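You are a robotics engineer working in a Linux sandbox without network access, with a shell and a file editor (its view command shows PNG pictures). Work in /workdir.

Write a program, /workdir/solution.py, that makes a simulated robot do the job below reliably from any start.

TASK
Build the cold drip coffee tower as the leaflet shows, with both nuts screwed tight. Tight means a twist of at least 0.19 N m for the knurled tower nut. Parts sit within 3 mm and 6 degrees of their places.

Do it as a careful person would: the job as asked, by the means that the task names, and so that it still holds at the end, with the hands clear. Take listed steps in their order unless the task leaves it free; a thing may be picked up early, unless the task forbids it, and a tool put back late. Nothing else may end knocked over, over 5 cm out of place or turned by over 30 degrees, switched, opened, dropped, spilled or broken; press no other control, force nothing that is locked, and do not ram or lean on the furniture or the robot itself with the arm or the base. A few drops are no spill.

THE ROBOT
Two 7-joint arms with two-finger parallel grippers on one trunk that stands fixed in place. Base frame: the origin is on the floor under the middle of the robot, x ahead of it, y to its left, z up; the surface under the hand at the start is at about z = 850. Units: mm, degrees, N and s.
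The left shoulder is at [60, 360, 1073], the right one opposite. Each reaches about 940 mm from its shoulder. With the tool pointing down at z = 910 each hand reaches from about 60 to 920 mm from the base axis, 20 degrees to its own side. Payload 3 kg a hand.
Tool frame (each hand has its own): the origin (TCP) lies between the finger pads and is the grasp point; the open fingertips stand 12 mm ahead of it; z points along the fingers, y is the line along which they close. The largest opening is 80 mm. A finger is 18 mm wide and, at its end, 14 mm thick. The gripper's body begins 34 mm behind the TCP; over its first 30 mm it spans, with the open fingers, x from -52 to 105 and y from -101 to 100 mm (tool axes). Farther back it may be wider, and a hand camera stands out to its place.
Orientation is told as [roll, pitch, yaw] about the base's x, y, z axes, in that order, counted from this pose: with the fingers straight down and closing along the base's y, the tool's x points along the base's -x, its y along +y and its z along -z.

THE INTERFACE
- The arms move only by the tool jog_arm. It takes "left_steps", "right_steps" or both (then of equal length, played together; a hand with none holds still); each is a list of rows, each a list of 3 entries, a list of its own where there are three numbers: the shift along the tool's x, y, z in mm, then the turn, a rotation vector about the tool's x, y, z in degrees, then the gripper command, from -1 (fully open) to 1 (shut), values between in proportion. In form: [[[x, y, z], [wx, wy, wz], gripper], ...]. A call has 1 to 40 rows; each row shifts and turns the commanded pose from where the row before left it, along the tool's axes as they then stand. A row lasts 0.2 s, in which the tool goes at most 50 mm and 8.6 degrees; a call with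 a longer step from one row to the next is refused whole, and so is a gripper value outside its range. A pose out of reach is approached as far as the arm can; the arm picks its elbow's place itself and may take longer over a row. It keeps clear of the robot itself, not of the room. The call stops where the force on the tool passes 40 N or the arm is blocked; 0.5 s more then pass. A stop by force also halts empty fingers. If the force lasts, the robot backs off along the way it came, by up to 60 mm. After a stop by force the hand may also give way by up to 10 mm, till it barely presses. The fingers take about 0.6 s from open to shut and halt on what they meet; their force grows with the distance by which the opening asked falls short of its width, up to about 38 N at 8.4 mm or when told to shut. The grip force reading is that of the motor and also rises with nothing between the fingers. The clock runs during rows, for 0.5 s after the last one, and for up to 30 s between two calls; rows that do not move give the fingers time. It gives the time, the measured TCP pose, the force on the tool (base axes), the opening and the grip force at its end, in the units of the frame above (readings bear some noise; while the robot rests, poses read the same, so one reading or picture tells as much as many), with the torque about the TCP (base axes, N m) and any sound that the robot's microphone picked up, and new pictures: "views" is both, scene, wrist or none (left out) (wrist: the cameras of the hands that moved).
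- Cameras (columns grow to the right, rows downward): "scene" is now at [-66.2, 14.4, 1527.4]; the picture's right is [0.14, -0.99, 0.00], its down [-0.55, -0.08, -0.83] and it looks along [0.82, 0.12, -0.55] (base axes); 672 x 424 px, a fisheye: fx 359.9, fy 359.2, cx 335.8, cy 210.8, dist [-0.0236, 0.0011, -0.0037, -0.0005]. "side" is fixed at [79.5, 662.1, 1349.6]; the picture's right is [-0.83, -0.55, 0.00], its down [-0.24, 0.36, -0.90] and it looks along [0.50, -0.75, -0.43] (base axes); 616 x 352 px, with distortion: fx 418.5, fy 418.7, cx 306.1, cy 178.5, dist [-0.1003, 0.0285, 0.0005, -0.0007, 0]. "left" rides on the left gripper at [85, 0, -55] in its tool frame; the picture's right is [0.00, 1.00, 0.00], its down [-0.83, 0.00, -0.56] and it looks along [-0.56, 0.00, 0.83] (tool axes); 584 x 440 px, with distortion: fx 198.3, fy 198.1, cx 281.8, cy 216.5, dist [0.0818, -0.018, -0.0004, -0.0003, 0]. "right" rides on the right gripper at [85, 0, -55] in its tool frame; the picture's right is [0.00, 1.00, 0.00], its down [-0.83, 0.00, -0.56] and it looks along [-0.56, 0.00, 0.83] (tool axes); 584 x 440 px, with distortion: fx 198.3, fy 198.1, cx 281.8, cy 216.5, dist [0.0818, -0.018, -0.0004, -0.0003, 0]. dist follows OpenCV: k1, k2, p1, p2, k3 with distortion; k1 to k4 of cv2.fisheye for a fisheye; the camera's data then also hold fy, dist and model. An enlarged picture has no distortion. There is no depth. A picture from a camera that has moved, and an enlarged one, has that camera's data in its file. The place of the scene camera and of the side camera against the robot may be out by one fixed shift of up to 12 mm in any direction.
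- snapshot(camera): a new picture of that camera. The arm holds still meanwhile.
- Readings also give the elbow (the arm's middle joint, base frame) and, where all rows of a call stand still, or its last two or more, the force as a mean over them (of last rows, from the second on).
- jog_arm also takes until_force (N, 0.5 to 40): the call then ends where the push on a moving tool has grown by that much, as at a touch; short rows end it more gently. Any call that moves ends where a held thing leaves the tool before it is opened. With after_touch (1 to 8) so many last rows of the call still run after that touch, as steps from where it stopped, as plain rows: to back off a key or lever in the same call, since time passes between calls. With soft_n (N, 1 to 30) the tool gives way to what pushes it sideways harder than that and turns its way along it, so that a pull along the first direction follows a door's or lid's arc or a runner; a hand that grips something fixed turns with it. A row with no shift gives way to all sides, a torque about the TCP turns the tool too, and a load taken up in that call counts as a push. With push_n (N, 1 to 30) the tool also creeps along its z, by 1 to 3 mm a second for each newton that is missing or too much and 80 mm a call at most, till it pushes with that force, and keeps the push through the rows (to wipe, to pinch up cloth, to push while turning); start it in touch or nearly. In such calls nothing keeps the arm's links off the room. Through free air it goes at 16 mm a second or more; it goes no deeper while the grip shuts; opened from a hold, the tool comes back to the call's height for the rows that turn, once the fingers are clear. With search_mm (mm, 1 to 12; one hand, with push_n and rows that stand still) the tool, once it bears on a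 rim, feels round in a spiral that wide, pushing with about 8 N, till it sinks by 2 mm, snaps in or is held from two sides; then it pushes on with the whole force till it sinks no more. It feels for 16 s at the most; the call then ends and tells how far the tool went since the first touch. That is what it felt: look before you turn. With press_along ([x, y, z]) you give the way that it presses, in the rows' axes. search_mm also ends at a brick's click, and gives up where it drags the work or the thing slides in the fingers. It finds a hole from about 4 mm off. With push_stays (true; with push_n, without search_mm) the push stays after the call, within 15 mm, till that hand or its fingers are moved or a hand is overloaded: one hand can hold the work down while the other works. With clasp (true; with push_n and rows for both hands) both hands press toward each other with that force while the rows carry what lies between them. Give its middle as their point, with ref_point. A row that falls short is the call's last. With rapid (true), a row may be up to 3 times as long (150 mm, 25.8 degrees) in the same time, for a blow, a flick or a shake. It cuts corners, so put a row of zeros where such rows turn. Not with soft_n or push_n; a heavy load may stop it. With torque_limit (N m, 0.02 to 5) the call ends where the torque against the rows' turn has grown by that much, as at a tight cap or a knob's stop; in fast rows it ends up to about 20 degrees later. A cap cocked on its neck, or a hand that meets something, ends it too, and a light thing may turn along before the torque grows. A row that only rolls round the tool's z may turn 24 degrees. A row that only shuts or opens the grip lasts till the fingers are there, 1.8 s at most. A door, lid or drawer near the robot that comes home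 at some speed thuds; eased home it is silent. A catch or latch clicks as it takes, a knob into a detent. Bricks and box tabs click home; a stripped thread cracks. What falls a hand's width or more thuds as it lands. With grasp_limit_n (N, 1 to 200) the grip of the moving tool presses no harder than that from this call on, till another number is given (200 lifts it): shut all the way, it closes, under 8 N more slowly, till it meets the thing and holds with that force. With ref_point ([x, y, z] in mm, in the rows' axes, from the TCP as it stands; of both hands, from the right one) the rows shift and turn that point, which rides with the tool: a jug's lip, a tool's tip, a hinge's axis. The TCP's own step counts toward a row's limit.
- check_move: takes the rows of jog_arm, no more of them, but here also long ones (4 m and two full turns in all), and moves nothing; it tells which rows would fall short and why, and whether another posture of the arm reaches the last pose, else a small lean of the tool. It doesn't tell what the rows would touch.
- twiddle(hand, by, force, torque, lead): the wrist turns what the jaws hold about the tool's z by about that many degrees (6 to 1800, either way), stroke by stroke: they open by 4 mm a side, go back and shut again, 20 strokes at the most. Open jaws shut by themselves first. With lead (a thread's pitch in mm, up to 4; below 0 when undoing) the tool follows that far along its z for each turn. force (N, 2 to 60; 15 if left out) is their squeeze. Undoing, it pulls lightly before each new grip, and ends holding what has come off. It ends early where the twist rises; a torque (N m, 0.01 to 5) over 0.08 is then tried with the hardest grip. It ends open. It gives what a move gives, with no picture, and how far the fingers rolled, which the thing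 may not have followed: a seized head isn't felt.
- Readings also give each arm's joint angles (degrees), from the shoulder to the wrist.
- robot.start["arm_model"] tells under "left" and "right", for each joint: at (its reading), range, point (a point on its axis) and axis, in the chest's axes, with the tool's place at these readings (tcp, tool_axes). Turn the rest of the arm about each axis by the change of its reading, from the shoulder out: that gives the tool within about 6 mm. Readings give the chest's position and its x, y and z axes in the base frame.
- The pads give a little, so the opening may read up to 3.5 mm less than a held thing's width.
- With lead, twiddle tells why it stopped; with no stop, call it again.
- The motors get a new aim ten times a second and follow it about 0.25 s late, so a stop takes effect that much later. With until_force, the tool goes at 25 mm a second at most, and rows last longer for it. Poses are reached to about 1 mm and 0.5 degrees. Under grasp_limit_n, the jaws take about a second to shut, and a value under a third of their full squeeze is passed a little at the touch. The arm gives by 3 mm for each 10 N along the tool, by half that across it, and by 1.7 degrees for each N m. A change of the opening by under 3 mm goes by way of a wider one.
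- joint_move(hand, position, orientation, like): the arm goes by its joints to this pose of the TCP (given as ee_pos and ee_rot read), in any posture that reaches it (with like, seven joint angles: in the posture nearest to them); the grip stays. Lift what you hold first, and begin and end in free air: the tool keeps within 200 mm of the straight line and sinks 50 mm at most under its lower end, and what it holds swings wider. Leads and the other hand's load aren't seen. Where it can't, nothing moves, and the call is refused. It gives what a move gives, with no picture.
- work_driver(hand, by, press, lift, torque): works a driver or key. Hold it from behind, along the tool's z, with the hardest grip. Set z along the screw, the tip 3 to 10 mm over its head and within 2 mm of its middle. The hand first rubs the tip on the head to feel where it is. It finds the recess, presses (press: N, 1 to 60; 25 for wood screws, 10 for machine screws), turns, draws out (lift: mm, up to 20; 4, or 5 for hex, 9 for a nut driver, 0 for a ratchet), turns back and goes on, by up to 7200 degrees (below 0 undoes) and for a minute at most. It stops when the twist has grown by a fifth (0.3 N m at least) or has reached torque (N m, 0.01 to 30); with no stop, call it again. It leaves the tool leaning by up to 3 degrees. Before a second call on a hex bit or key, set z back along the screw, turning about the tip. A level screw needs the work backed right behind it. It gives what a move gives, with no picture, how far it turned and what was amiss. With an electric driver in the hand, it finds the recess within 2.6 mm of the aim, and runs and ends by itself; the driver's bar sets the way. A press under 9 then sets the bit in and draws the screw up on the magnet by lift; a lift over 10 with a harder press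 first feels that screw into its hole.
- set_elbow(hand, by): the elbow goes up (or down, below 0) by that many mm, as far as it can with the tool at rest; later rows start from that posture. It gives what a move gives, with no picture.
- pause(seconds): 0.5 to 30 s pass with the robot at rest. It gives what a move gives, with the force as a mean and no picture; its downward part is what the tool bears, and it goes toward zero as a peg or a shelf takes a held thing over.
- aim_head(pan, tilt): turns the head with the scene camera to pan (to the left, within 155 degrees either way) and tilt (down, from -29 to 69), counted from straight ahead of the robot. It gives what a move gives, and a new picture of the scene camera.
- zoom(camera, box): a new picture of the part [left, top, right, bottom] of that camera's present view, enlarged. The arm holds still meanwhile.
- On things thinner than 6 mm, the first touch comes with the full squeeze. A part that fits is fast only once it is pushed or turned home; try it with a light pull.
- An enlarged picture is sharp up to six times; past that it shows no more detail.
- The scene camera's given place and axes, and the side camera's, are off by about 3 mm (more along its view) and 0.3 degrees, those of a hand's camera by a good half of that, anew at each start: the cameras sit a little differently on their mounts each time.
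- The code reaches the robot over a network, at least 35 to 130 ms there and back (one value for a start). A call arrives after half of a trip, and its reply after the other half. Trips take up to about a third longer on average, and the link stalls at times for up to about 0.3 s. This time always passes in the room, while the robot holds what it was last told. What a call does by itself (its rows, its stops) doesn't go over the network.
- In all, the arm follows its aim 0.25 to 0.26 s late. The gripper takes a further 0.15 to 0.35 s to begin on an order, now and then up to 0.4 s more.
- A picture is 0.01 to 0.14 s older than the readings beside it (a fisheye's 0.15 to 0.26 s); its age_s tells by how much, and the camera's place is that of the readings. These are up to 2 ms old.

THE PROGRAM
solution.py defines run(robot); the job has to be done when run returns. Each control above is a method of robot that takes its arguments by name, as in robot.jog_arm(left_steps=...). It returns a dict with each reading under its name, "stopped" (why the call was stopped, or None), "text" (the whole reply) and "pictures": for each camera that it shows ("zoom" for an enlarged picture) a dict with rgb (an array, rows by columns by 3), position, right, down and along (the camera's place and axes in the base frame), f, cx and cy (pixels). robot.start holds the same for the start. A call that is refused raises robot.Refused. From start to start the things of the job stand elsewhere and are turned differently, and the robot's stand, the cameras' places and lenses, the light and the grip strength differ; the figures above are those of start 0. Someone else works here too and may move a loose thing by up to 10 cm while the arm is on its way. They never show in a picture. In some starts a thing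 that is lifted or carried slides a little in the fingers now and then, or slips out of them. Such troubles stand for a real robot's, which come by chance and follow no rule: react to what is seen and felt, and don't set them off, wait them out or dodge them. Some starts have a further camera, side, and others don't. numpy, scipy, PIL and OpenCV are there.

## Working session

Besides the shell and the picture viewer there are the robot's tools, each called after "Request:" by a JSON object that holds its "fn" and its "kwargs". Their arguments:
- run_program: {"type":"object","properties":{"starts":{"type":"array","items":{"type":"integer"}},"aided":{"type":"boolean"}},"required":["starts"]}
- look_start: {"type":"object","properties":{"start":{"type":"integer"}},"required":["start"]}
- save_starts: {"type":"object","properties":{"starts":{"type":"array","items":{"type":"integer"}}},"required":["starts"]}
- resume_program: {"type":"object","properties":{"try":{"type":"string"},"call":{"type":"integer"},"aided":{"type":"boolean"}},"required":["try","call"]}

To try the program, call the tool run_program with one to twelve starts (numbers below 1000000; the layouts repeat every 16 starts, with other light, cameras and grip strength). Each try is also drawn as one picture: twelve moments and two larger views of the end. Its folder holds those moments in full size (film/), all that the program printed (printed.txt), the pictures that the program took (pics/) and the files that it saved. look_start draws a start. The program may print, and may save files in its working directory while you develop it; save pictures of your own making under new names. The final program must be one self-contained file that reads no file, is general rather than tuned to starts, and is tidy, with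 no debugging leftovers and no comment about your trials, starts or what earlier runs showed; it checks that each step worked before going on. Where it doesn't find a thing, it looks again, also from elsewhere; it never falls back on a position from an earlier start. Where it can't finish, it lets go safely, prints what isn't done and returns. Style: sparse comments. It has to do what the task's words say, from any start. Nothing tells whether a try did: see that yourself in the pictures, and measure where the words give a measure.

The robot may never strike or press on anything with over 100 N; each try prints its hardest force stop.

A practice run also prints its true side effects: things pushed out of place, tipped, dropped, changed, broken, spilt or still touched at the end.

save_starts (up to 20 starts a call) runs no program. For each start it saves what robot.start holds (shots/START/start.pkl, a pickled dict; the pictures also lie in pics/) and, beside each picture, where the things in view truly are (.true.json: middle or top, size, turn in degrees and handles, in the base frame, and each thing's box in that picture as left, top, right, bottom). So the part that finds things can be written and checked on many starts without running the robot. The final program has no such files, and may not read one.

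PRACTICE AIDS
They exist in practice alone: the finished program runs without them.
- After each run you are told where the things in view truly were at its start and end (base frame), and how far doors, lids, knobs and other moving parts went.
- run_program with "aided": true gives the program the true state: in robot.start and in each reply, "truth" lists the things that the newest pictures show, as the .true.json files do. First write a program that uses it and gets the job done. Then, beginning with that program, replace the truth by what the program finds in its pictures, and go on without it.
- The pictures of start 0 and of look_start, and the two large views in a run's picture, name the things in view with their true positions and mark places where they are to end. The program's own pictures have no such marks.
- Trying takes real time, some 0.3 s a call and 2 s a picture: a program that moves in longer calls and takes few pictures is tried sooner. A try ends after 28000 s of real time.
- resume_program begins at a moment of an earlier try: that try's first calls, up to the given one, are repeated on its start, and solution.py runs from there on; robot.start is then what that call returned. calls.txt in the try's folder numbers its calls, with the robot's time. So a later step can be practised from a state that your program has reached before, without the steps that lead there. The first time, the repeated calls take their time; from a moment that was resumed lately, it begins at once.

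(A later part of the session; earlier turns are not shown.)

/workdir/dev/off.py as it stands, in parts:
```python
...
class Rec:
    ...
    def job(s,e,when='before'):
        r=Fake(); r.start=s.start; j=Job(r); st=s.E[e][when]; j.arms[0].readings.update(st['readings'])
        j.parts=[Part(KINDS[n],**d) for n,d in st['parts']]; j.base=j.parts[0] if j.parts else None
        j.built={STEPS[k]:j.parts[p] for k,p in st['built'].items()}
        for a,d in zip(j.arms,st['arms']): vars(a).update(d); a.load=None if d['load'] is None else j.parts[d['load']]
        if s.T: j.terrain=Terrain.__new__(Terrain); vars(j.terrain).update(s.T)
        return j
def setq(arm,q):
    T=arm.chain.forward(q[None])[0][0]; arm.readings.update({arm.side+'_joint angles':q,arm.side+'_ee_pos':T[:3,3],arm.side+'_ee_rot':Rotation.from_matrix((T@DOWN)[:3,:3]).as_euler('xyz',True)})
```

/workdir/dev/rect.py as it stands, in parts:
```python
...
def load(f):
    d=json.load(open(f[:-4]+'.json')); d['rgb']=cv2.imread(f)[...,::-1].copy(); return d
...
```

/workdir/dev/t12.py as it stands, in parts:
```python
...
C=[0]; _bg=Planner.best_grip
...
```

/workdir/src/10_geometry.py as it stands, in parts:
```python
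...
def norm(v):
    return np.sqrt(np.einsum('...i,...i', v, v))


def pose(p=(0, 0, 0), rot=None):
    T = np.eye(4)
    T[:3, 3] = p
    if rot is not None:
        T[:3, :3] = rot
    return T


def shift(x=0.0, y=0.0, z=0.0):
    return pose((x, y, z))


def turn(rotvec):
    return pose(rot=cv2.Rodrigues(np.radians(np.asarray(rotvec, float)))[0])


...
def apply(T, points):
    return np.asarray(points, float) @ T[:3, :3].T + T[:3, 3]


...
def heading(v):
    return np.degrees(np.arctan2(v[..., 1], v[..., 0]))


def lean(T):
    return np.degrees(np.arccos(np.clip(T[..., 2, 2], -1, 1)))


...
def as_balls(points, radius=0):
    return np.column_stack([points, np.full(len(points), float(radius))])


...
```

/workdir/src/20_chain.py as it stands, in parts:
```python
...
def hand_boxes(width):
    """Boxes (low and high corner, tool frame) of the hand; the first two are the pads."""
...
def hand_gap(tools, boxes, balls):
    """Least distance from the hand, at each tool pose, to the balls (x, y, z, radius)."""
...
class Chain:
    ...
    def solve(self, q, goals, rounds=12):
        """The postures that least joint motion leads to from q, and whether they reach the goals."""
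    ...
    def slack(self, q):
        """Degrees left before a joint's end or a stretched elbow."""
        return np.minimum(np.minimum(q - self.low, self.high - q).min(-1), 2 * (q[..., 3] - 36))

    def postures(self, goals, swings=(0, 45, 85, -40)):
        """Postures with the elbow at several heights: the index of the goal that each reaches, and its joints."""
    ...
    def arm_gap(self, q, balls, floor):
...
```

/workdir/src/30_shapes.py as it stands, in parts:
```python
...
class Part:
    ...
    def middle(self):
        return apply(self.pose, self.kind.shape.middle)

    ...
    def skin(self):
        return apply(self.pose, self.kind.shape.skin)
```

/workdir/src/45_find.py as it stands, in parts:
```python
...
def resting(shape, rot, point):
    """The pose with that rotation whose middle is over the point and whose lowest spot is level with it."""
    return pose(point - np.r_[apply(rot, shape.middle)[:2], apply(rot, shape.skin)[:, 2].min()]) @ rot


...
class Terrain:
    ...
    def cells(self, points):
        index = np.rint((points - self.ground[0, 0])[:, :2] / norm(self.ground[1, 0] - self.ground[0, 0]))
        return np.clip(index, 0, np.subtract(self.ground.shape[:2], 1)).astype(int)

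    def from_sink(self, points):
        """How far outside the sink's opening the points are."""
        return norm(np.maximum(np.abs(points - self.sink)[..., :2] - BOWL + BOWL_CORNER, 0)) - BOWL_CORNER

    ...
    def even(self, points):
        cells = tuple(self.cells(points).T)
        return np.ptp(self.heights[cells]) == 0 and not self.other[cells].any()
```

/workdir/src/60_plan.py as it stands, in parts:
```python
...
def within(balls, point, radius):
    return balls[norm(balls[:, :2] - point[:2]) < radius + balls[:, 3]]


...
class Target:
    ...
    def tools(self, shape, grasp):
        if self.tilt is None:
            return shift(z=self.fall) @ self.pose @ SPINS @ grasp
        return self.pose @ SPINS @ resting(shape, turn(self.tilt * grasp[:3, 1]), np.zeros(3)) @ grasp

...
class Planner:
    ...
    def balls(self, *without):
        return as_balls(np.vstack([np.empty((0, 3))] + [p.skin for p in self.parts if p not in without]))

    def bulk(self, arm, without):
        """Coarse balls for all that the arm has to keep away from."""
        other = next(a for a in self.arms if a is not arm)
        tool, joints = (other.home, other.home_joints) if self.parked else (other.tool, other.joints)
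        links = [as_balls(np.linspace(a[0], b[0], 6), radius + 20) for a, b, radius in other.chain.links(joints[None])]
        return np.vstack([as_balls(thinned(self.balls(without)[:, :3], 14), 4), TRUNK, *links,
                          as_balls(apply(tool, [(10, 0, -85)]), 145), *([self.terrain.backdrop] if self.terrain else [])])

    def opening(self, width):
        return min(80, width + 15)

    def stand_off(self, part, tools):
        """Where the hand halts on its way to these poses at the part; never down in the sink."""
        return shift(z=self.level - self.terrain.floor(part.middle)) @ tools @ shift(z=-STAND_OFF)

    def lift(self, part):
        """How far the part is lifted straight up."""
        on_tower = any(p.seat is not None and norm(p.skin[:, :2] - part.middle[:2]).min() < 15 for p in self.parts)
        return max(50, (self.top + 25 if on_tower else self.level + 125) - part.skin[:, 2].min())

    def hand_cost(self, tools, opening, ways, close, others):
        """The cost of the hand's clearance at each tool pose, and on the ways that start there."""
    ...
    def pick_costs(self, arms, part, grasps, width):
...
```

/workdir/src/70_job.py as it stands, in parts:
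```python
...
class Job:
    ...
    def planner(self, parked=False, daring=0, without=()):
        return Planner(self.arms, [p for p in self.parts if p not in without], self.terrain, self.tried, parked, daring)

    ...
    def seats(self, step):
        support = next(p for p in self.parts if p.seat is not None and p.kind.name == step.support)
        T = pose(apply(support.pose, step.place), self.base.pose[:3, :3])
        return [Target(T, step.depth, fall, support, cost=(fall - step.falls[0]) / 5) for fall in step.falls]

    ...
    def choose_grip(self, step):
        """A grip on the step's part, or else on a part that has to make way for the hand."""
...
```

```bash
cd /workdir; pkill -f t12.py; cat dev/why2.py; cat > dev/why3.py <<'E'
exec(open('/workdir/dev/off.py').read())
R=Rec(sys.argv[1]); e=int(sys.argv[2]); j=R.job(e); st=STEPS[R.E[e]['args'][0][1]]
part=next(p for p in j.loose if p.kind.name==st.name); pl=j.planner(True,14); print(part.pose[:3,3],part.middle,lean(part.pose),heading(part.pose[:3,2]),'level',pl.level, j.base.pose[:3,3])
bd=pl.terrain.backdrop
for y in (-128,-104,-80,-56,-32,-8): print(y,[(int(z),int(bd[(bd[:,1]==y)&(abs(bd[:,2]-z)<12)][:,0].min()-17)) for z in range(860,1200,48)])
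spin=heading(part.pose[2,:3])
for (width,height),pitch in itertools.product(part.kind.grips,range(-180,181,15)):
    grasp=turn(spin*Z)@shift(z=height)@turn(pitch*Y)@DOWN@shift(z=-3); tools=part.pose@SPINS@grasp
    ways=[tools@shift(z=-b) for b in (15,40,80)]+[shift(z=50)@tools]; boxes=hand_boxes(pl.opening(width)); spot=tools[0,:3,3]
    g=[np.min([hand_gap(T,boxes,b) for T in (tools,*ways)],0) for b in (as_balls(part.skin),within(pl.terrain.relief,spot,170),pl.balls(part),pl.terrain.backdrop)]
    hc=pl.hand_cost(tools,pl.opening(width),ways,as_balls(part.skin),pl.balls(part))
    pc=pl.pick_costs(j.arms,part,SPINS@grasp,width)
    if 180-lean(tools[0])<86: print(height,pitch,'slant',round(180-lean(tools[0])),'self/relief/others/back',[x[0].round() for x in g],'hand',np.isfinite(hc).sum(),'pick',[np.isfinite(c[0]).sum() for c in pc])
    if 180-lean(tools[12])<86: print(height,pitch,'slant',round(180-lean(tools[12])),'self/relief/others/back',[x[12].round() for x in g],'hand',np.isfinite(hc).sum(),'pick',[np.isfinite(c[0]).sum() for c in pc])
E
python3 dev/why3.py 028_start106 93 | sed 's/np.float..//g'
```

```text
exec(open('/workdir/dev/t12.py').read())
def upto(J,name):
    B=J.base.pose
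    for st in STEPS:
        if st.name==name: return st
        p=next(p for p in J.loose if p.kind.name==st.name); p.pose=J.seats(st)[0].pose; p.seat=inv(B)@p.pose
def plan_pic(J,mark=None):
    im=np.full((400,500,3),255,'B'); P=lambda p:(int(250-p[1]*.5),int(400-(p[0]-280)*.5))
    for b in J.terrain.relief: cv2.circle(im,P(b),1,(220,235,255),-1)
    for b in J.terrain.backdrop:
        h=b[2]-J.terrain.level
        if h<20 or 215<h<240: cv2.circle(im,P(b),8,(0,150,0) if h<20 else (180,220,180))
    for b in J.terrain.clutter: cv2.circle(im,P(b),1,(255,150,0),-1)
    for p in J.parts:
        for b in p.skin: im[P(b)[::-1]]=(255,0,0) if p is mark else 0
    return im
if sys.argv[0].endswith('why2.py'):
  ims=[]
  for a in sys.argv[1:]:
    seed,name=a.split(':'); j=layout(int(seed)); st=upto(j,name)
    part=max((p for p in j.loose if p.kind.name==name),key=lambda p:p.middle[0]); pl=j.planner(True,5); print(a,part.pose[:3,3]); ims.append(plan_pic(j,part))
    for (width,height) in part.kind.grips[:3]:
      o=[]
      for pitch in range(-75,76,15):
        grasp=shift(z=height)@turn(pitch*Y)@DOWN@shift(z=-3); tools=part.pose@SPINS@grasp
        ways=[tools@shift(z=-b) for b in (15,40,80)]+[shift(z=50)@tools]
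        hc=pl.hand_cost(tools,pl.opening(width),ways,as_balls(part.skin),pl.balls(part))
        pc=pl.pick_costs(j.arms,part,SPINS@grasp,width); plc=pl.place_costs(j.arms,part,grasp,width,j.seats(st)[0])
        o.append(f"{pitch}:h{np.isfinite(hc).sum()}p{sum(np.isfinite(c[0]).sum() for c in pc)}s{sum(np.isfinite(c[0]).sum() for c in plc)}")
      print(height,*o)
  grid(ims,2)
[853.22 -59.77 875.37] [831.14 -31.34 875.38] 89.9852645907784 127.82495351970095 level 849.3171088870421 [643.05  27.15 848.9 ]
-128 [(860, 981), (908, 1005), (956, 1029), (1004, 1030), (1052, 1030), (1100, 1030), (1148, 1030), (1196, 1030)]
-104 [(860, 981), (908, 1005), (956, 1029), (1004, 1030), (1052, 1030), (1100, 1030), (1148, 1030), (1196, 1030)]
-80 [(860, 984), (908, 1008), (956, 1030), (1004, 1030), (1052, 1030), (1100, 1030), (1148, 1030), (1196, 1030)]
-56 [(860, 909), (908, 933), (956, 957), (1004, 981), (1052, 1005), (1100, 1029), (1148, 1030), (1196, 1030)]
-32 [(860, 909), (908, 933), (956, 957), (1004, 981), (1052, 1005), (1100, 1029), (1148, 1030), (1196, 1030)]
-8 [(860, 912), (908, 936), (956, 960), (1004, 984), (1052, 1008), (1100, 1030), (1148, 1030), (1196, 1030)]
61 -165 slant 75 self/relief/others/back [(0.0), (0.0), (89.0), (-17.0)] hand 0 pick [np.int64(0), np.int64(0)]
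61 -150 slant 60 self/relief/others/back [(0.0), (10.0), (85.0), (-17.0)] hand 0 pick [np.int64(0), np.int64(0)]
61 -135 slant 45 self/relief/others/back [(0.0), (21.0), (80.0), (-10.0)] hand 0 pick [np.int64(0), np.int64(0)]
61 -120 slant 30 self/relief/others/back [(0.0), (31.0), (73.0), (12.0)] hand 0 pick [np.int64(0), np.int64(0)]
61 -105 slant 15 self/relief/others/back [(5.0), (34.0), (65.0), (22.0)] hand 3 pick [np.int64(0), np.int64(0)]
61 -90 slant 0 self/relief/others/back [(7.0), (34.0), (57.0), (29.0)] hand 3 pick [np.int64(0), np.int64(0)]
61 -75 slant 15 self/relief/others/back [(7.0), (33.0), (48.0), (36.0)] hand 3 pick [np.int64(0), np.int64(0)]
61 -60 slant 30 self/relief/others/back [(7.0), (32.0), (17.0), (43.0)] hand 2 pick [np.int64(0), np.int64(0)]
61 -45 slant 45 self/relief/others/back [(7.0), (32.0), (0.0), (50.0)] hand 1 pick [np.int64(0), np.int64(0)]
61 -30 slant 60 self/relief/others/back [(7.0), (34.0), (0.0), (51.0)] hand 0 pick [np.int64(0), np.int64(0)]
61 -15 slant 75 self/relief/others/back [(7.0), (21.0), (0.0), (49.0)] hand 0 pick [np.int64(0), np.int64(0)]
61 15 slant 75 self/relief/others/back [(7.0), (21.0), (0.0), (49.0)] hand 0 pick [np.int64(0), np.int64(0)]
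61 30 slant 60 self/relief/others/back [(7.0), (34.0), (0.0), (51.0)] hand 0 pick [np.int64(0), np.int64(0)]
61 45 slant 45 self/relief/others/back [(7.0), (32.0), (0.0), (50.0)] hand 0 pick [np.int64(0), np.int64(0)]
61 60 slant 30 self/relief/others/back [(7.0), (32.0), (17.0), (43.0)] hand 2 pick [np.int64(0), np.int64(0)]
61 75 slant 15 self/relief/others/back [(7.0), (33.0), (39.0), (36.0)] hand 3 pick [np.int64(0), np.int64(0)]
61 90 slant 0 self/relief/others/back [(7.0), (34.0), (57.0), (29.0)] hand 3 pick [np.int64(0), np.int64(0)]
61 105 slant 15 self/relief/others/back [(5.0), (34.0), (65.0), (22.0)] hand 3 pick [np.int64(0), np.int64(0)]
61 120 slant 30 self/relief/others/back [(0.0), (31.0), (73.0), (12.0)] hand 0 pick [np.int64(0), np.int64(0)]
61 135 slant 45 self/relief/others/back [(0.0), (21.0), (80.0), (-10.0)] hand 0 pick [np.int64(0), np.int64(0)]
61 150 slant 60 self/relief/others/back [(0.0), (10.0), (85.0), (-17.0)] hand 0 pick [np.int64(0), np.int64(0)]
61 165 slant 75 self/relief/others/back [(0.0), (0.0), (89.0), (-17.0)] hand 0 pick [np.int64(0), np.int64(0)]
66 -165 slant 75 self/relief/others/back [(0.0), (1.0), (84.0), (-17.0)] hand 0 pick [np.int64(0), np.int64(0)]
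66 -150 slant 60 self/relief/others/back [(0.0), (11.0), (81.0), (-17.0)] hand 0 pick [np.int64(0), np.int64(0)]
66 -135 slant 45 self/relief/others/back [(0.0), (22.0), (76.0), (-8.0)] hand 0 pick [np.int64(0), np.int64(0)]
66 -120 slant 30 self/relief/others/back [(0.0), (33.0), (70.0), (16.0)] hand 0 pick [np.int64(0), np.int64(0)]
66 -105 slant 15 self/relief/others/back [(5.0), (38.0), (63.0), (23.0)] hand 3 pick [np.int64(0), np.int64(0)]
66 -90 slant 0 self/relief/others/back [(7.0), (39.0), (55.0), (31.0)] hand 3 pick [np.int64(0), np.int64(0)]
66 -75 slant 15 self/relief/others/back [(7.0), (37.0), (45.0), (39.0)] hand 3 pick [np.int64(0), np.int64(0)]
66 -60 slant 30 self/relief/others/back [(7.0), (36.0), (13.0), (46.0)] hand 2 pick [np.int64(0), np.int64(0)]
66 -45 slant 45 self/relief/others/back [(7.0), (37.0), (0.0), (52.0)] hand 1 pick [np.int64(0), np.int64(0)]
66 -30 slant 60 self/relief/others/back [(7.0), (38.0), (0.0), (55.0)] hand 0 pick [np.int64(0), np.int64(0)]
66 -15 slant 75 self/relief/others/back [(7.0), (20.0), (0.0), (53.0)] hand 0 pick [np.int64(0), np.int64(0)]
66 15 slant 75 self/relief/others/back [(7.0), (20.0), (0.0), (53.0)] hand 0 pick [np.int64(0), np.int64(0)]
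66 30 slant 60 self/relief/others/back [(7.0), (38.0), (0.0), (55.0)] hand 0 pick [np.int64(0), np.int64(0)]
66 45 slant 45 self/relief/others/back [(7.0), (37.0), (0.0), (52.0)] hand 0 pick [np.int64(0), np.int64(0)]
66 60 slant 30 self/relief/others/back [(7.0), (36.0), (13.0), (46.0)] hand 2 pick [np.int64(0), np.int64(0)]
66 75 slant 15 self/relief/others/back [(7.0), (37.0), (37.0), (39.0)] hand 3 pick [np.int64(0), np.int64(0)]
66 90 slant 0 self/relief/others/back [(7.0), (39.0), (55.0), (31.0)] hand 3 pick [np.int64(0), np.int64(0)]
66 105 slant 15 self/relief/others/back [(5.0), (38.0), (63.0), (23.0)] hand 3 pick [np.int64(0), np.int64(0)]
66 120 slant 30 self/relief/others/back [(0.0), (33.0), (70.0), (16.0)] hand 0 pick [np.int64(0), np.int64(0)]
66 135 slant 45 self/relief/others/back [(0.0), (22.0), (76.0), (-8.0)] hand 0 pick [np.int64(0), np.int64(0)]
66 150 slant 60 self/relief/others/back [(0.0), (11.0), (81.0), (-17.0)] hand 0 pick [np.int64(0), np.int64(0)]
66 165 slant 75 self/relief/others/back [(0.0), (1.0), (84.0), (-17.0)] hand 0 pick [np.int64(0), np.int64(0)]
70 -165 slant 75 self/relief/others/back [(0.0), (2.0), (81.0), (-17.0)] hand 0 pick [np.int64(0), np.int64(0)]
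70 -150 slant 60 self/relief/others/back [(0.0), (13.0), (78.0), (-17.0)] hand 0 pick [np.int64(0), np.int64(0)]
70 -135 slant 45 self/relief/others/back [(0.0), (23.0), (73.0), (-5.0)] hand 0 pick [np.int64(0), np.int64(0)]
70 -120 slant 30 self/relief/others/back [(0.0), (34.0), (67.0), (18.0)] hand 0 pick [np.int64(0), np.int64(0)]
70 -105 slant 15 self/relief/others/back [(6.0), (42.0), (61.0), (25.0)] hand 3 pick [np.int64(0), np.int64(0)]
70 -90 slant 0 self/relief/others/back [(7.0), (43.0), (53.0), (33.0)] hand 3 pick [np.int64(0), np.int64(0)]
70 -75 slant 15 self/relief/others/back [(8.0), (41.0), (43.0), (41.0)] hand 3 pick [np.int64(0), np.int64(0)]
70 -60 slant 30 self/relief/others/back [(7.0), (40.0), (10.0), (49.0)] hand 2 pick [np.int64(0), np.int64(0)]
70 -45 slant 45 self/relief/others/back [(7.0), (41.0), (0.0), (54.0)] hand 1 pick [np.int64(0), np.int64(0)]
70 -30 slant 60 self/relief/others/back [(7.0), (45.0), (0.0), (58.0)] hand 0 pick [np.int64(0), np.int64(0)]
70 -15 slant 75 self/relief/others/back [(7.0), (19.0), (0.0), (57.0)] hand 0 pick [np.int64(0), np.int64(0)]
70 15 slant 75 self/relief/others/back [(7.0), (19.0), (0.0), (57.0)] hand 0 pick [np.int64(0), np.int64(0)]
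70 30 slant 60 self/relief/others/back [(7.0), (37.0), (0.0), (58.0)] hand 0 pick [np.int64(0), np.int64(0)]
70 45 slant 45 self/relief/others/back [(7.0), (41.0), (0.0), (54.0)] hand 0 pick [np.int64(0), np.int64(0)]
70 60 slant 30 self/relief/others/back [(7.0), (40.0), (10.0), (49.0)] hand 2 pick [np.int64(0), np.int64(0)]
70 75 slant 15 self/relief/others/back [(8.0), (41.0), (35.0), (41.0)] hand 3 pick [np.int64(0), np.int64(0)]
70 90 slant 0 self/relief/others/back [(7.0), (43.0), (53.0), (33.0)] hand 3 pick [np.int64(0), np.int64(0)]
70 105 slant 15 self/relief/others/back [(6.0), (42.0), (61.0), (25.0)] hand 3 pick [np.int64(0), np.int64(0)]
70 120 slant 30 self/relief/others/back [(0.0), (34.0), (67.0), (18.0)] hand 0 pick [np.int64(0), np.int64(0)]
70 135 slant 45 self/relief/others/back [(0.0), (23.0), (73.0), (-5.0)] hand 0 pick [np.int64(0), np.int64(0)]
70 150 slant 60 self/relief/others/back [(0.0), (13.0), (78.0), (-17.0)] hand 0 pick [np.int64(0), np.int64(0)]
70 165 slant 75 self/relief/others/back [(0.0), (2.0), (81.0), (-17.0)] hand 0 pick [np.int64(0), np.int64(0)]
38 -165 slant 75 self/relief/others/back [(0.0), (0.0), (99.0), (-17.0)] hand 0 pick [np.int64(0), np.int64(0)]
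38 -150 slant 60 self/relief/others/back [(0.0), (9.0), (99.0), (-17.0)] hand 0 pick [np.int64(0), np.int64(0)]
38 -135 slant 45 self/relief/others/back [(0.0), (12.0), (99.0), (-17.0)] hand 0 pick [np.int64(0), np.int64(0)]
38 -120 slant 30 self/relief/others/back [(1.0), (15.0), (90.0), (-1.0)] hand 2 pick [np.int64(0), np.int64(0)]
38 -105 slant 15 self/relief/others/back [(6.0), (16.0), (80.0), (11.0)] hand 3 pick [np.int64(0), np.int64(0)]
38 -90 slant 0 self/relief/others/back [(7.0), (15.0), (71.0), (16.0)] hand 3 pick [np.int64(0), np.int64(0)]
38 -75 slant 15 self/relief/others/back [(6.0), (14.0), (61.0), (24.0)] hand 3 pick [np.int64(0), np.int64(0)]
38 -60 slant 30 self/relief/others/back [(0.0), (15.0), (36.0), (30.0)] hand 0 pick [np.int64(0), np.int64(0)]
38 -45 slant 45 self/relief/others/back [(0.0), (16.0), (0.0), (35.0)] hand 0 pick [np.int64(0), np.int64(0)]
38 -30 slant 60 self/relief/others/back [(0.0), (16.0), (0.0), (36.0)] hand 0 pick [np.int64(0), np.int64(0)]
38 -15 slant 75 self/relief/others/back [(0.0), (16.0), (0.0), (33.0)] hand 0 pick [np.int64(0), np.int64(0)]
38 15 slant 75 self/relief/others/back [(0.0), (16.0), (0.0), (33.0)] hand 0 pick [np.int64(0), np.int64(0)]
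38 30 slant 60 self/relief/others/back [(0.0), (16.0), (0.0), (36.0)] hand 0 pick [np.int64(0), np.int64(0)]
38 45 slant 45 self/relief/others/back [(0.0), (16.0), (0.0), (35.0)] hand 0 pick [np.int64(0), np.int64(0)]
38 60 slant 30 self/relief/others/back [(0.0), (15.0), (36.0), (30.0)] hand 0 pick [np.int64(0), np.int64(0)]
38 75 slant 15 self/relief/others/back [(6.0), (14.0), (53.0), (24.0)] hand 3 pick [np.int64(0), np.int64(0)]
38 90 slant 0 self/relief/others/back [(7.0), (15.0), (71.0), (16.0)] hand 3 pick [np.int64(0), np.int64(0)]
38 105 slant 15 self/relief/others/back [(6.0), (16.0), (80.0), (11.0)] hand 3 pick [np.int64(0), np.int64(0)]
38 120 slant 30 self/relief/others/back [(1.0), (15.0), (90.0), (-1.0)] hand 2 pick [np.int64(0), np.int64(0)]
38 135 slant 45 self/relief/others/back [(0.0), (12.0), (99.0), (-17.0)] hand 0 pick [np.int64(0), np.int64(0)]
38 150 slant 60 self/relief/others/back [(0.0), (9.0), (99.0), (-17.0)] hand 0 pick [np.int64(0), np.int64(0)]
38 165 slant 75 self/relief/others/back [(0.0), (0.0), (99.0), (-17.0)] hand 0 pick [np.int64(0), np.int64(0)]
```

```bash
cd /workdir; cat > dev/why3.py <<'E'
exec(open('/workdir/dev/off.py').read())
R=Rec(sys.argv[1]); e=int(sys.argv[2]); j=R.job(e); st=STEPS[R.E[e]['args'][0][1]]
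part=next(p for p in j.loose if p.kind.name==st.name); pl=j.planner(True,14)
spin=heading(part.pose[2,:3]); width,height=part.kind.grips[0]
for pitch in (-90,-60,60,90):
    grasp=turn(spin*Z)@shift(z=height)@turn(pitch*Y)@DOWN@shift(z=-3); tools=part.pose@SPINS@grasp
    ways=[tools@shift(z=-b) for b in (15,40,80)]+[shift(z=50)@tools]
    hc=pl.hand_cost(tools,pl.opening(width),ways,as_balls(part.skin),pl.balls(part))
    g2=hand_gap(tools,hand_boxes(width+3),as_balls(part.skin))
    for i in np.flatnonzero(np.isfinite(hc)):
      if i in (0,12):
       for a in j.arms:
        idx,q=a.chain.postures(tools[i:i+1]); o=[]
        for T in (tools[i],pl.stand_off(part,tools[i]),shift(z=pl.lift(part))@tools[i]):
            if len(q):
                q2,ok=a.chain.solve(q,np.tile(T,(len(q),1,1))); o.append((ok*1,a.chain.slack(q2).round(),a.chain.arm_gap(q2,pl.bulk(a,part),pl.level+20).round()))
        print(pitch,i,round(g2[i],1),a.side,len(q),*[' '.join(map(str,x))+' |' for x in o])
E
python3 dev/why3.py 028_start106 93 | sed 's/np.float..//g'
```

```text
-90 12 1.5 left 0
-90 12 1.5 right 0
-60 12 1.5 left 2 [1 1] [10. 19.] [-49. -55.] | [1 1] [11. 22.] [-32. -24.] | [1 1] [10. 19.] [-20. -25.] |
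-60 12 1.5 right 0
60 0 1.5 left 4 [1 1 1 1] [42. 34. 26. 40.] [-42. -49. -55. -39.] | [1 1 1 1] [56. 47. 36. 53.] [-49. -32. -24. -53.] | [1 1 1 1] [52. 44. 35. 49.] [-17. -20. -25. -15.] |
60 0 1.5 right 0
90 0 1.5 left 0
90 0 1.5 right 0
```

```bash
cd /workdir; for d in runs/0{19,20,23,26,27,28}_*; do [ -f $d/log.txt ] || continue; echo "$(basename $d): $(grep -E '< (observe False|choose_grip)|slipped' $d/log.txt | grep -A1 -E 'observe False|slipped' | grep -v '^--' | sed -E 's/ +/ /g; s/.*observe.*r\[[^]]*\] /MOVED /; s/.*choose_grip.* part /-> /; s/ grasp.*//; s/.*Trouble\(.the (.*) slipped.*/SLIP \1/; s/yaw [-0-9.]+//' | uniq | tr '\n' ' ' | cut -c1-330)"; done
```

```text
019_start1: 
019_start2: 
019_start3: 
019_start4: SLIP spreader -> [679.5 -41.9 849.9] lean 0.0  SLIP pale shelf -> [473.1 265.5 868.9] lean 0.6  
019_start5: SLIP spreader 
019_start6: 
020_start10: SLIP column -> [744.8 190. 858.1] lean 0.0  
020_start11: 
020_start5: 
020_start7: SLIP nut -> [588.1 152.6 856.1] lean 28.7  
020_start8: 
020_start9: SLIP column -> [745.2 139.3 857.8] lean 0.0  
023_start12: 
023_start13: 
023_start14: 
023_start15: 
023_start16: 
023_start2: 
026_start2: 
027_start53: 
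027_start55: SLIP grounds glass -> [446.4 -25.6 877. ] lean 89.7  
027_start56: 
027_start60: 
027_start62: 
027_start63: SLIP valve -> [ 607.7 -310.5 851.1] lean 53.9  
027_start64: SLIP column -> [694.6 139. 858. ] lean 0.0  
027_start66: 
028_start100: 
028_start102: 
028_start103: 
028_start104: 
028_start105: 
028_start106: 
028_start107: SLIP carafe -> [507.7 -60.8 927.1] lean 153.9  
028_start109: 
028_start97: SLIP bung -> [563. 358.3 849.8] lean 0.0  
028_start99: SLIP pale shelf -> [581.6 164.6 867.6] lean 1.6  
```

```bash
cd /workdir; for d in runs/0{19,20,23,26,27,28}_*; do [ -f $d/log.txt ] || continue; echo "$(basename $d): $(grep -E '< (observe.*False|choose_grip)' $d/log.txt | grep -A1 -E 'observe.*False' | grep -v '^--' | sed -E 's/ +/ /g; s/.*observe.*r\[[^]]*\] /MOVED /; s/.*choose_grip.* part /-> /; s/ grasp.*//; s/TRUE-EST.*//; s/yaw [-0-9.]+//' | uniq | tr '\n' ' ' | cut -c1-330)"; done | grep MOVED; grep -n -A28 "def draw_near" keep/src_020/70_job.py | head -50
```

```text
019_start1: MOVED [567.9 359.2 850. ] lean 0.0   -> [595.7 428.9 849.4] lean 0.0  
019_start5: MOVED [636.9 -60.9 850.8] lean 0.0   -> [ 685.5 -133.5 850.6] lean 0.0  
020_start5: MOVED [ 705.6 -362.9 849.8] lean 0.1   -> [ 774.6 -379.2 850.4] lean 0.0  
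020_start7: MOVED [ 705.1 -288.2 857.8] lean 0.0   -> [ 644.5 -245.2 857.7] lean 0.1  
020_start8: MOVED [ 571.7 -152.6 866.5] lean 65.8   -> [ 577.4 -160.5 876.4] lean 89.0  
023_start15: MOVED [ 505.3 -206.6 857.6] lean 0.0   -> [ 563. -217.2 858.1] lean 0.0  MOVED [ 563. -217.2 858.1] lean 0.0   -> [ 562.7 -217.4 858.3] lean 0.0  MOVED [ 562.7 -217.4 858.3] lean 0.0   -> [ 562.8 -217.3 858.3] lean 0.0  MOVED [ 562.8 -217.3 858.3] lean 0.0   -> [ 562.8 -217.3 858. ] lean 0.0  MOVED [ 562.8 -217.3 858. ] lean 0.0
027_start56: MOVED [ 565.8 -150.1 866.6] lean 66.1   -> [ 571.3 -155.8 877.3] lean 89.2  
028_start102: MOVED [ 704.9 -181.8 859. ] lean 0.0   -> [ 665.4 -208.2 857.6] lean 0.0  
028_start104: MOVED [ 596.4 -150.4 893.2] lean 29.7   -> [ 601.8 -146.8 857.5] lean 1.1  MOVED [ 571. -153.7 866.2] lean 66.1   -> [ 577.3 -159.7 877.2] lean 88.7  
028_start105: MOVED [808.2 -15.9 850.7] lean 0.1   -> [823. 61. 850.1] lean 0.0  
028_start106: MOVED [ 910.2 -122.5 850.2] lean 0.1   
028_start107: MOVED [ 572.9 -125.2 858.3] lean 0.2   
028_start97: MOVED [563.1 358. 849.8] lean 0.1   -> [617.5 437.6 849.1] lean 0.0  
```

```bash
cd /workdir
cat > dev/t13.py <<'E'
# planner on real layouts with the step's part moved: t13.py half
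exec(open('/workdir/dev/t12.py').read())
RUNS={0:'027_start64',1:'028_start97',2:'027_start66',3:'028_start99',4:'028_start100',5:'027_start53',6:'028_start102',7:'028_start103',8:'028_start104',9:'028_start105',10:'028_start106',11:'028_start107',12:'027_start60',13:'028_start109',14:'027_start62',15:'027_start63'}
class Lite(Rec):
    def __init__(s,run): d=f'/workdir/runs/{run}'; s.E,s.T=pickle.load(open(d+'/episodes.pkl','rb')); s.start=pickle.load(open(d+'/start.pkl','rb'))
@cache
def rec(l): return Lite(RUNS[l])
def state(l,k):
    R=rec(l); J=R.job(next(i for i,e in enumerate(R.E) if e['name']=='choose_grip')); B=J.base.pose
    for st in STEPS[:k]:
        p=min((p for p in J.loose if p.kind.name==st.name),key=lambda p:p.middle[0]); p.pose=J.seats(st)[0].pose; p.seat=inv(B)@p.pose; J.built[st]=p
    for a in J.arms: setq(a,a.home_joints)
    return J
def moved(l,k,n):
    rg=np.random.default_rng([l,k,n]); J=state(l,k); p=max((p for p in J.loose if p.kind.name==STEPS[k].name),key=lambda p:p.middle[0]); L=J.terrain.level
    if p.middle[2]<L: return J,None
    others=cKDTree(np.vstack([o.skin for o in J.parts if o is not p])[:,:2]); bd=J.terrain.backdrop; was=p.pose
    for _ in range(30):
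        a=rg.uniform(0,360); d=rg.uniform(45,100)*apply(turn(a*Z),X); at=np.r_[(was[:3,3]+d)[:2],L]; at[2]+=np.clip(J.terrain.heights[tuple(J.terrain.cells(at[None])[0])],0,8)
        p.pose=resting(p.kind.shape,pose(rot=was[:3,:3]),at)
        if p.kind.name in('grounds glass','tank','filter','carafe') and rg.random()<.4: p.pose=resting(p.kind.shape,turn(a*Z)@turn(p.kind.leans[0]*Y),at)
        if others.query(p.skin[:,:2])[0].min()>12 and J.terrain.even(p.skin) and cKDTree(bd[:,:3]).query(p.skin)[0].min()>27 and J.terrain.from_sink(p.skin).min()>0: return J,p
    return J,None
if sys.argv[0].endswith('t13.py'):
  tot=0
  for l in range(int(sys.argv[1]),16,2):
    for k,st in enumerate(STEPS):
        if st.name in('column','dark shelf','pale shelf'): continue
        for n in range(int(sys.argv[2])):
            try: J,p=moved(l,k,n)
            except ValueError: continue
            if p is None: continue
            tot+=1
            if p.middle[0]<700 and norm((p.middle-J.base.middle)[:2])>150: continue
            t0=time.time(); C[0]=np.inf
            try: g=J.choose_grip(st); r=f'c{C[0]:.0f}'+('' if g.part.kind is p.kind else 'OTHER')
            except Trouble: r='FAIL'
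            if C[0]>40 or r=='FAIL': print(r,(l,k,n),st.name,p.middle[:2].round(),round(lean(p.pose)),'base',J.base.pose[:2,3].round(),f'{time.time()-t0:.0f}s',flush=True)
  print('total',tot)
E
(timeout 3000 python3 dev/t13.py 0 6 > /tmp/t13a 2>&1 &) ; (timeout 3000 python3 dev/t13.py 1 6 > /tmp/t13b 2>&1 &); cat src/40_vision.py
```

```text
# ---------------------------------------------------------------- pictures

# Ranges of lightness, warmth and greenness (log units, against the counter).
TONES = {'black': ((-4, -0.6), (-0.06, 0.2), (-0.09, 0.11)), 'steel': ((-1.25, 0.5), (0.035, 0.17), (-0.04, 0.06)),
         'cream': ((-0.4, 0.8), (0.09, 0.25), (0, 0.1)), 'glass': ((-1, 0.2), (-0.22, 0.08), (0.085, 0.3)),
         'walnut': ((-2.2, -0.4), (0.28, 0.85), (-0.2, 0.03)), 'beech': ((-0.9, 0.4), (0.45, 0.88), (0.09, 0.3)),
         'brass': ((-3, 0.6), (0.7, 4), (0.33, 3)), 'red': ((-2.2, 0.1), (0.7, 2), (-1.2, -0.25)),
         'tray': ((-1.4, -0.05), (-0.13, -0.025), (0.02, 0.085)), 'shade': ((-4, -0.85), (-0.7, -0.09), (-0.2, 0.4)),
         'name plate': ((-4, 1), (0.45, 4), (-1, 3)),
         'counter': ((-0.8, 0.6), (-0.06, 0.045), (-0.035, 0.04)), 'sink': ((-1.3, -0.22), (0.05, 0.3), (-0.02, 0.12))}


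def hues(rgb):
    r, g, b = np.moveaxis(np.log(cv2.GaussianBlur(rgb.astype('f'), (0, 0), 0.8) + 4), -1, 0)
    return np.dstack([(r + g + b) / 3, r - b, 2 * g - r - b])


def sample(image, uv):
    """The image at the pixels uv (..., 2); zero outside."""
    flat = np.zeros((-(-uv[..., 0].size // 1024) * 1024 or 1024, 2), 'f')
    flat[:uv[..., 0].size] = uv.reshape(-1, 2)
    values = cv2.remap(image, flat.reshape(-1, 1024, 2), None, cv2.INTER_LINEAR)
    return values.reshape(len(flat), *image.shape[2:])[:uv[..., 0].size].reshape(uv.shape[:-1] + image.shape[2:])


class View:
    """A picture without distortion, with its camera's pose and the hand that is in it."""

    def __init__(self, rgb, camera, f, centre, tool, width, cast):
        self.rgb, self.camera, self.f, self.centre = rgb, camera, f, np.array(centre)
        self.tool, self.width, self.cast = tool, width, cast
        self.cache = {}

    @property
    def eye(self):
        return self.camera[:3, 3]

    def project(self, points):
        p = (points - self.eye) @ self.camera[:3, :3]
        return p[..., :2] / np.maximum(p[..., 2:], 1) * self.f + self.centre

    def scale(self, point):
        """Pixels per mm there."""
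        return self.f / max((point - self.eye) @ self.camera[:3, 2], 20)

    def sees(self, points):
        """Which points are in the picture and not behind the hand."""
        shown = sample(self.filled, self.project(points)) > 0
        eye = apply(inv(self.tool), self.eye)
        rays = apply(inv(self.tool), points[shown]) - eye + 1e-9
        free = np.ones(len(rays), bool)
        for low, high in hand_boxes(self.width)[:7]:
            a, b = (low - eye) / rays, (high - eye) / rays
            enter, leave = np.minimum(a, b).max(1), np.maximum(a, b).min(1)
            free &= (enter > leave) | (enter > 0.995) | (leave < 0)
        shown[shown] = free
        return shown

    @cached_property
    def filled(self):
        return cv2.erode(cv2.dilate(self.rgb.any(2).astype('B'), np.ones((5, 5))), np.ones((11, 11)), borderValue=0)

    @cached_property
    def tones(self):
        colour = hues(self.rgb)
        colour -= np.float32([np.percentile(colour[self.filled > 0][::7, 0], 80), *self.cast])
        colour = cv2.GaussianBlur(colour, (0, 0), 1.2)
        return {name: cv2.inRange(colour, *zip(*ranges)) // 255 for name, ranges in TONES.items()}

    @cached_property
    def edges(self):
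        """Edge strength (0 to 1 whatever the contrast) times the cosine and sine of twice the edge's angle."""
        r, g, b = np.moveaxis(self.rgb.astype('f') / 100, -1, 0)
        xx = yy = xy = 0
        for channel, blur in (((r + g + b) / 3, 0.8), (0.8 * (r - b), 1.1), (0.8 * (2 * g - r - b), 1.3)):
            dy, dx = np.gradient(cv2.GaussianBlur(channel, (0, 0), blur))
            xx, yy, xy = xx + dx * dx, yy + dy * dy, xy + dx * dy
        slope = np.sqrt(xx + yy)
        ridge = np.maximum(slope - 0.7 * cv2.GaussianBlur(slope, (0, 0), 2.5), 0)
        grain = np.percentile(slope[self.filled > 0][::7], 30)
        strength = self.filled * ridge / (cv2.dilate(ridge, np.ones((5, 5))) + 1.2 * grain + 1e-3)
        return (np.dstack([xx - yy, 2 * xy]) * (strength / (xx + yy + 1e-12))[..., None]).astype('f')

    def soft_edges(self, pixels):
        """The edges, blurred by that much, in thousandths."""
        level = int(np.clip(round(2 * np.log2(pixels)), 0, 8))
        if level not in self.cache:
            blur = 2 ** (level / 2)
            self.cache[level] = (1000 * blur * cv2.GaussianBlur(self.edges, (0, 0), blur)).astype(np.int16)
        return self.cache[level]


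# ---------------------------------------------------------------- fitting shapes to pictures

FIXED = 0.01


def nudged(T, frame, twist):
    """T shifted and turned by the twist, about the frame's origin and along its axes."""
    return frame @ pose(twist[:3]) @ turn(twist[3:]) @ inv(frame) @ T


class Outline:
    """A shape's edges as one view should show them."""

    def __init__(self, shape, T, view, step, screens=()):
        points, tangents = shape.edges(apply(inv(T), view.eye), step)
        points, tangents = apply(T, points), tangents @ T[:3, :3].T
        shown = view.sees(points)
        for other, at in screens:
            shown &= ~other.hides(apply(inv(at), points), apply(inv(at), view.eye))
        self.view, self.points, self.share = view, points[shown], shown.mean()
        self.uv = view.project(self.points)
        self.normals = unit(view.project(self.points + 0.1 * tangents[shown]) - self.uv)[:, ::-1] * (1, -1)
        nx, ny = self.normals.T
        self.doubled = np.column_stack([nx * nx - ny * ny, 2 * nx * ny]).astype('f')
        self.scale = view.scale(self.points.mean(0)) if shown.any() else 1

    def flow(self, frame):
        """Pixels moved (points by 2 by 6) per mm and degree of a twist."""
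        axes = frame[:3, :3].T
        moves = np.concatenate([np.broadcast_to(axes, (len(self.points), 3, 3)),
                                np.radians(np.cross(axes, self.points[:, None] - frame[:3, 3]))], 1)
        return 10 * (self.view.project(self.points[:, None] + 0.1 * moves) - self.uv[:, None]).transpose(0, 2, 1)

    def evidence(self, offsets):
        field = sample(self.view.edges, self.uv[:, None] + offsets[:, None] * self.normals[:, None])
        strength = norm(field) + 1e-6
        return strength * np.maximum((field * self.doubled[:, None]).sum(-1) / strength, 0) ** 4

    def support(self, slack=0.3):
        return self.evidence(np.linspace(-1, 1, 5) * (0.7 + slack * self.scale)).max(1, initial=0)


def outlines(shape, T, views, step, screens=()):
    middle = apply(T, shape.middle)
    near = [v for v in views if (np.abs(v.project(middle) - np.divide(v.rgb.shape[1::-1], 2))
                                 < np.divide(v.rgb.shape[1::-1], 2) + 1.5 * shape.size * v.scale(middle)).all()]
    return [o for o in (Outline(shape, T, v, step, screens) for v in near) if len(o.points) > 12]


def pull(lines, flows, reach, spread, offset):
    """The step of the unknowns that draws the outlines onto the edges within reach (mm)."""
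    terms = []
    for line, flow in zip(lines, flows):
        width = max(reach * line.scale, 0.9)
        offsets = np.linspace(-3, 3, int(np.clip(6 * width, 11, 61))) * width
        terms.append((np.einsum('nk,nkj->nj', line.normals, flow), offsets, line.evidence(offsets) ** 2, width))
    stiffness = np.diag(1 / np.square(spread))
    step = np.zeros(len(spread))
    for _ in range(5):
        A, b = stiffness.copy(), -stiffness @ offset
        for J, offsets, evidence, width in terms:
            weight = evidence * np.exp(-0.5 * ((offsets - (J @ step)[:, None]) / width) ** 2)
            target = weight @ offsets / (weight.sum(1) + 1e-9)
            trust = weight.max(1) / (weight.max(1) + 0.1) / (4 * width ** 2)
            A += (J.T * trust) @ J
            b += (J.T * trust) @ target
        step = np.linalg.solve(A, b)
    return step


def polish(shape, T, views, spread, frame=None, screens=(), reaches=(1.5, 0.8, 0.4, 0.2)):
    """The pose near T that fits best; spread is how far (mm and degrees along the frame's axes) T may be out."""
    frame = pose(apply(T, shape.middle)) if frame is None else frame
    twist = np.zeros(6)
    for reach in reaches:
        lines = outlines(shape, nudged(T, frame, twist), views, 1.2 + shape.size / 30, screens)
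        twist += pull(lines, [line.flow(frame) for line in lines], reach, spread, twist)
    return nudged(T, frame, twist)


def seek(shape, T, views, spread, frame=None, screens=(), blurs=(2.5, 1.5, 0.8), tries=600):
    """A wider search by ever closer random trials. Gives the pose and a rough measure of its fit."""
    frame = pose(apply(T, shape.middle)) if frame is None else frame
    random, twist, scatter, best = np.random.default_rng(0), np.zeros(6), np.array(spread, float), 0
    for blur in blurs:
        lines = outlines(shape, nudged(T, frame, twist), views, 3 + shape.size / 15, screens)
        if not lines:
            return T, 0
        flows = [line.flow(frame).reshape(-1, 6).T.astype('f') for line in lines]
        steps = np.zeros((1, 6))
        for _ in range(2):
            steps = np.vstack([steps, steps[random.integers(len(steps), size=tries // 2)]
                               + random.normal(size=(tries // 2, 6)) * scatter])
            fits = sum(sample(line.view.soft_edges(blur * line.scale),
                              line.uv.astype('f') + (steps.astype('f') @ flow).reshape(len(steps), -1, 2))
                       .reshape(len(steps), -1) @ line.doubled.ravel() for line, flow in zip(lines, flows))
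            fits = fits / 1000 / sum(len(line.points) for line in lines)
            order = np.argsort(0.003 * (((twist + steps) / spread) ** 2).sum(1) - fits)[:6]
            steps, best, scatter = steps[order], fits[order[0]], 0.62 * scatter
        twist += steps[0]
    return nudged(T, frame, twist), best


def edge_match(shape, T, views, screens=(), slack=0.3, needed=0.25):
    """How well the pictures bear out the shape's edges, of which at least the needed share should be in view."""
    lines = outlines(shape, T, views, 1.2 + shape.size / 30, screens)
    if not lines:
        return 0
    return np.concatenate([line.support(slack) for line in lines]).mean() * min(1, sum(o.share for o in lines) / needed)


def tone_match(shape, T, views):
    """How well the shape's silhouette is filled with its own colours, and its surroundings are free of them."""
    middle, skin, grain = apply(T, shape.middle), apply(T, shape.skin), (shape.size + 9) / 24
    canvas = (np.dstack(np.mgrid[:49, :49]) - 24) * grain
    brush = cv2.getStructuringElement(cv2.MORPH_ELLIPSE, (2 * int(1 + 4 / grain) + 1,) * 2)
    inside, around = [np.zeros(20)], [np.zeros(20)]
    for view in views:
        along = unit(middle - view.eye)
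        across = np.linalg.svd(along[None])[2][1:]
        rays = skin - view.eye
        dots = rays @ across.T * norm(middle - view.eye) / np.maximum(rays @ along, 1)[:, None] / grain + 24.5
        mask = np.zeros((49, 49), 'B')
        mask[tuple(np.clip(dots, 0, 48).astype(int).T)] = 1
        wide = cv2.dilate(mask, brush)
        mask, points = cv2.erode(wide, brush), middle + canvas @ across
        shown, own = view.sees(points), np.max([sample(view.tones[t], view.project(points)) for t in shape.tones], 0)
        inside.append(own[shown & (mask > 0)])
        around.append(own[shown & (wide > cv2.dilate(mask, np.ones((3, 3))))])
    return np.concatenate(inside).mean() * (1 - np.concatenate(around).mean())


def top_view(views, level):
    """Pictures taken from one place, joined into one that looks straight down."""
    eye, grain = views[0].eye, 0.9
    low, high = np.array([230, eye[1] - 520]), np.array([1130, eye[1] + 520])
    x, y = np.mgrid[high[0]:low[0]:-grain, high[1]:low[1]:-grain]
    ground, joined = np.dstack([x, y, np.full_like(x, level)]), np.zeros(x.shape + (3,), 'f')
    for view in sorted(views, key=lambda v: v.f):
        uv = view.project(ground).astype('f')
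        inside = cv2.remap(view.filled, uv, None, cv2.INTER_NEAREST) > 0
        tile = cv2.remap(view.rgb.astype('f'), uv, None, cv2.INTER_LINEAR) + 0.01
        shared = inside & (joined[..., 1] > 0)
        gain = np.median(joined[shared] / tile[shared]) if shared.sum() > 200 else 1
        joined[inside] = gain * tile[inside]
    camera = pose(eye, np.column_stack([-Y, -X, -Z]))
    return View(np.ceil(joined.clip(0, 255)).astype('B'), camera, (eye[2] - level) / grain, (high - eye[:2])[::-1] / grain, views[0].tool,
                views[0].width, views[0].cast)


def counter_cast(views):
    """Warmth and greenness of the counter: the commonest colour among the light pixels."""
    pixels = []
    for view in views:
        colour = cv2.blur(hues(view.rgb), (5, 5))[view.filled > 0][::11]
        pixels.append(colour[colour[:, 0] > np.percentile(colour[:, 0], 55), 1:])
    pixels = np.vstack(pixels)
    counts = np.histogram2d(*pixels.T, bins=120, range=[(-0.6, 0.6)] * 2)[0]
    cast = np.array(np.unravel_index(cv2.GaussianBlur(counts, (0, 0), 1.5).argmax(), counts.shape)) / 100 - 0.595
    return np.median(pixels[norm(pixels - cast) < 0.04], 0)
```

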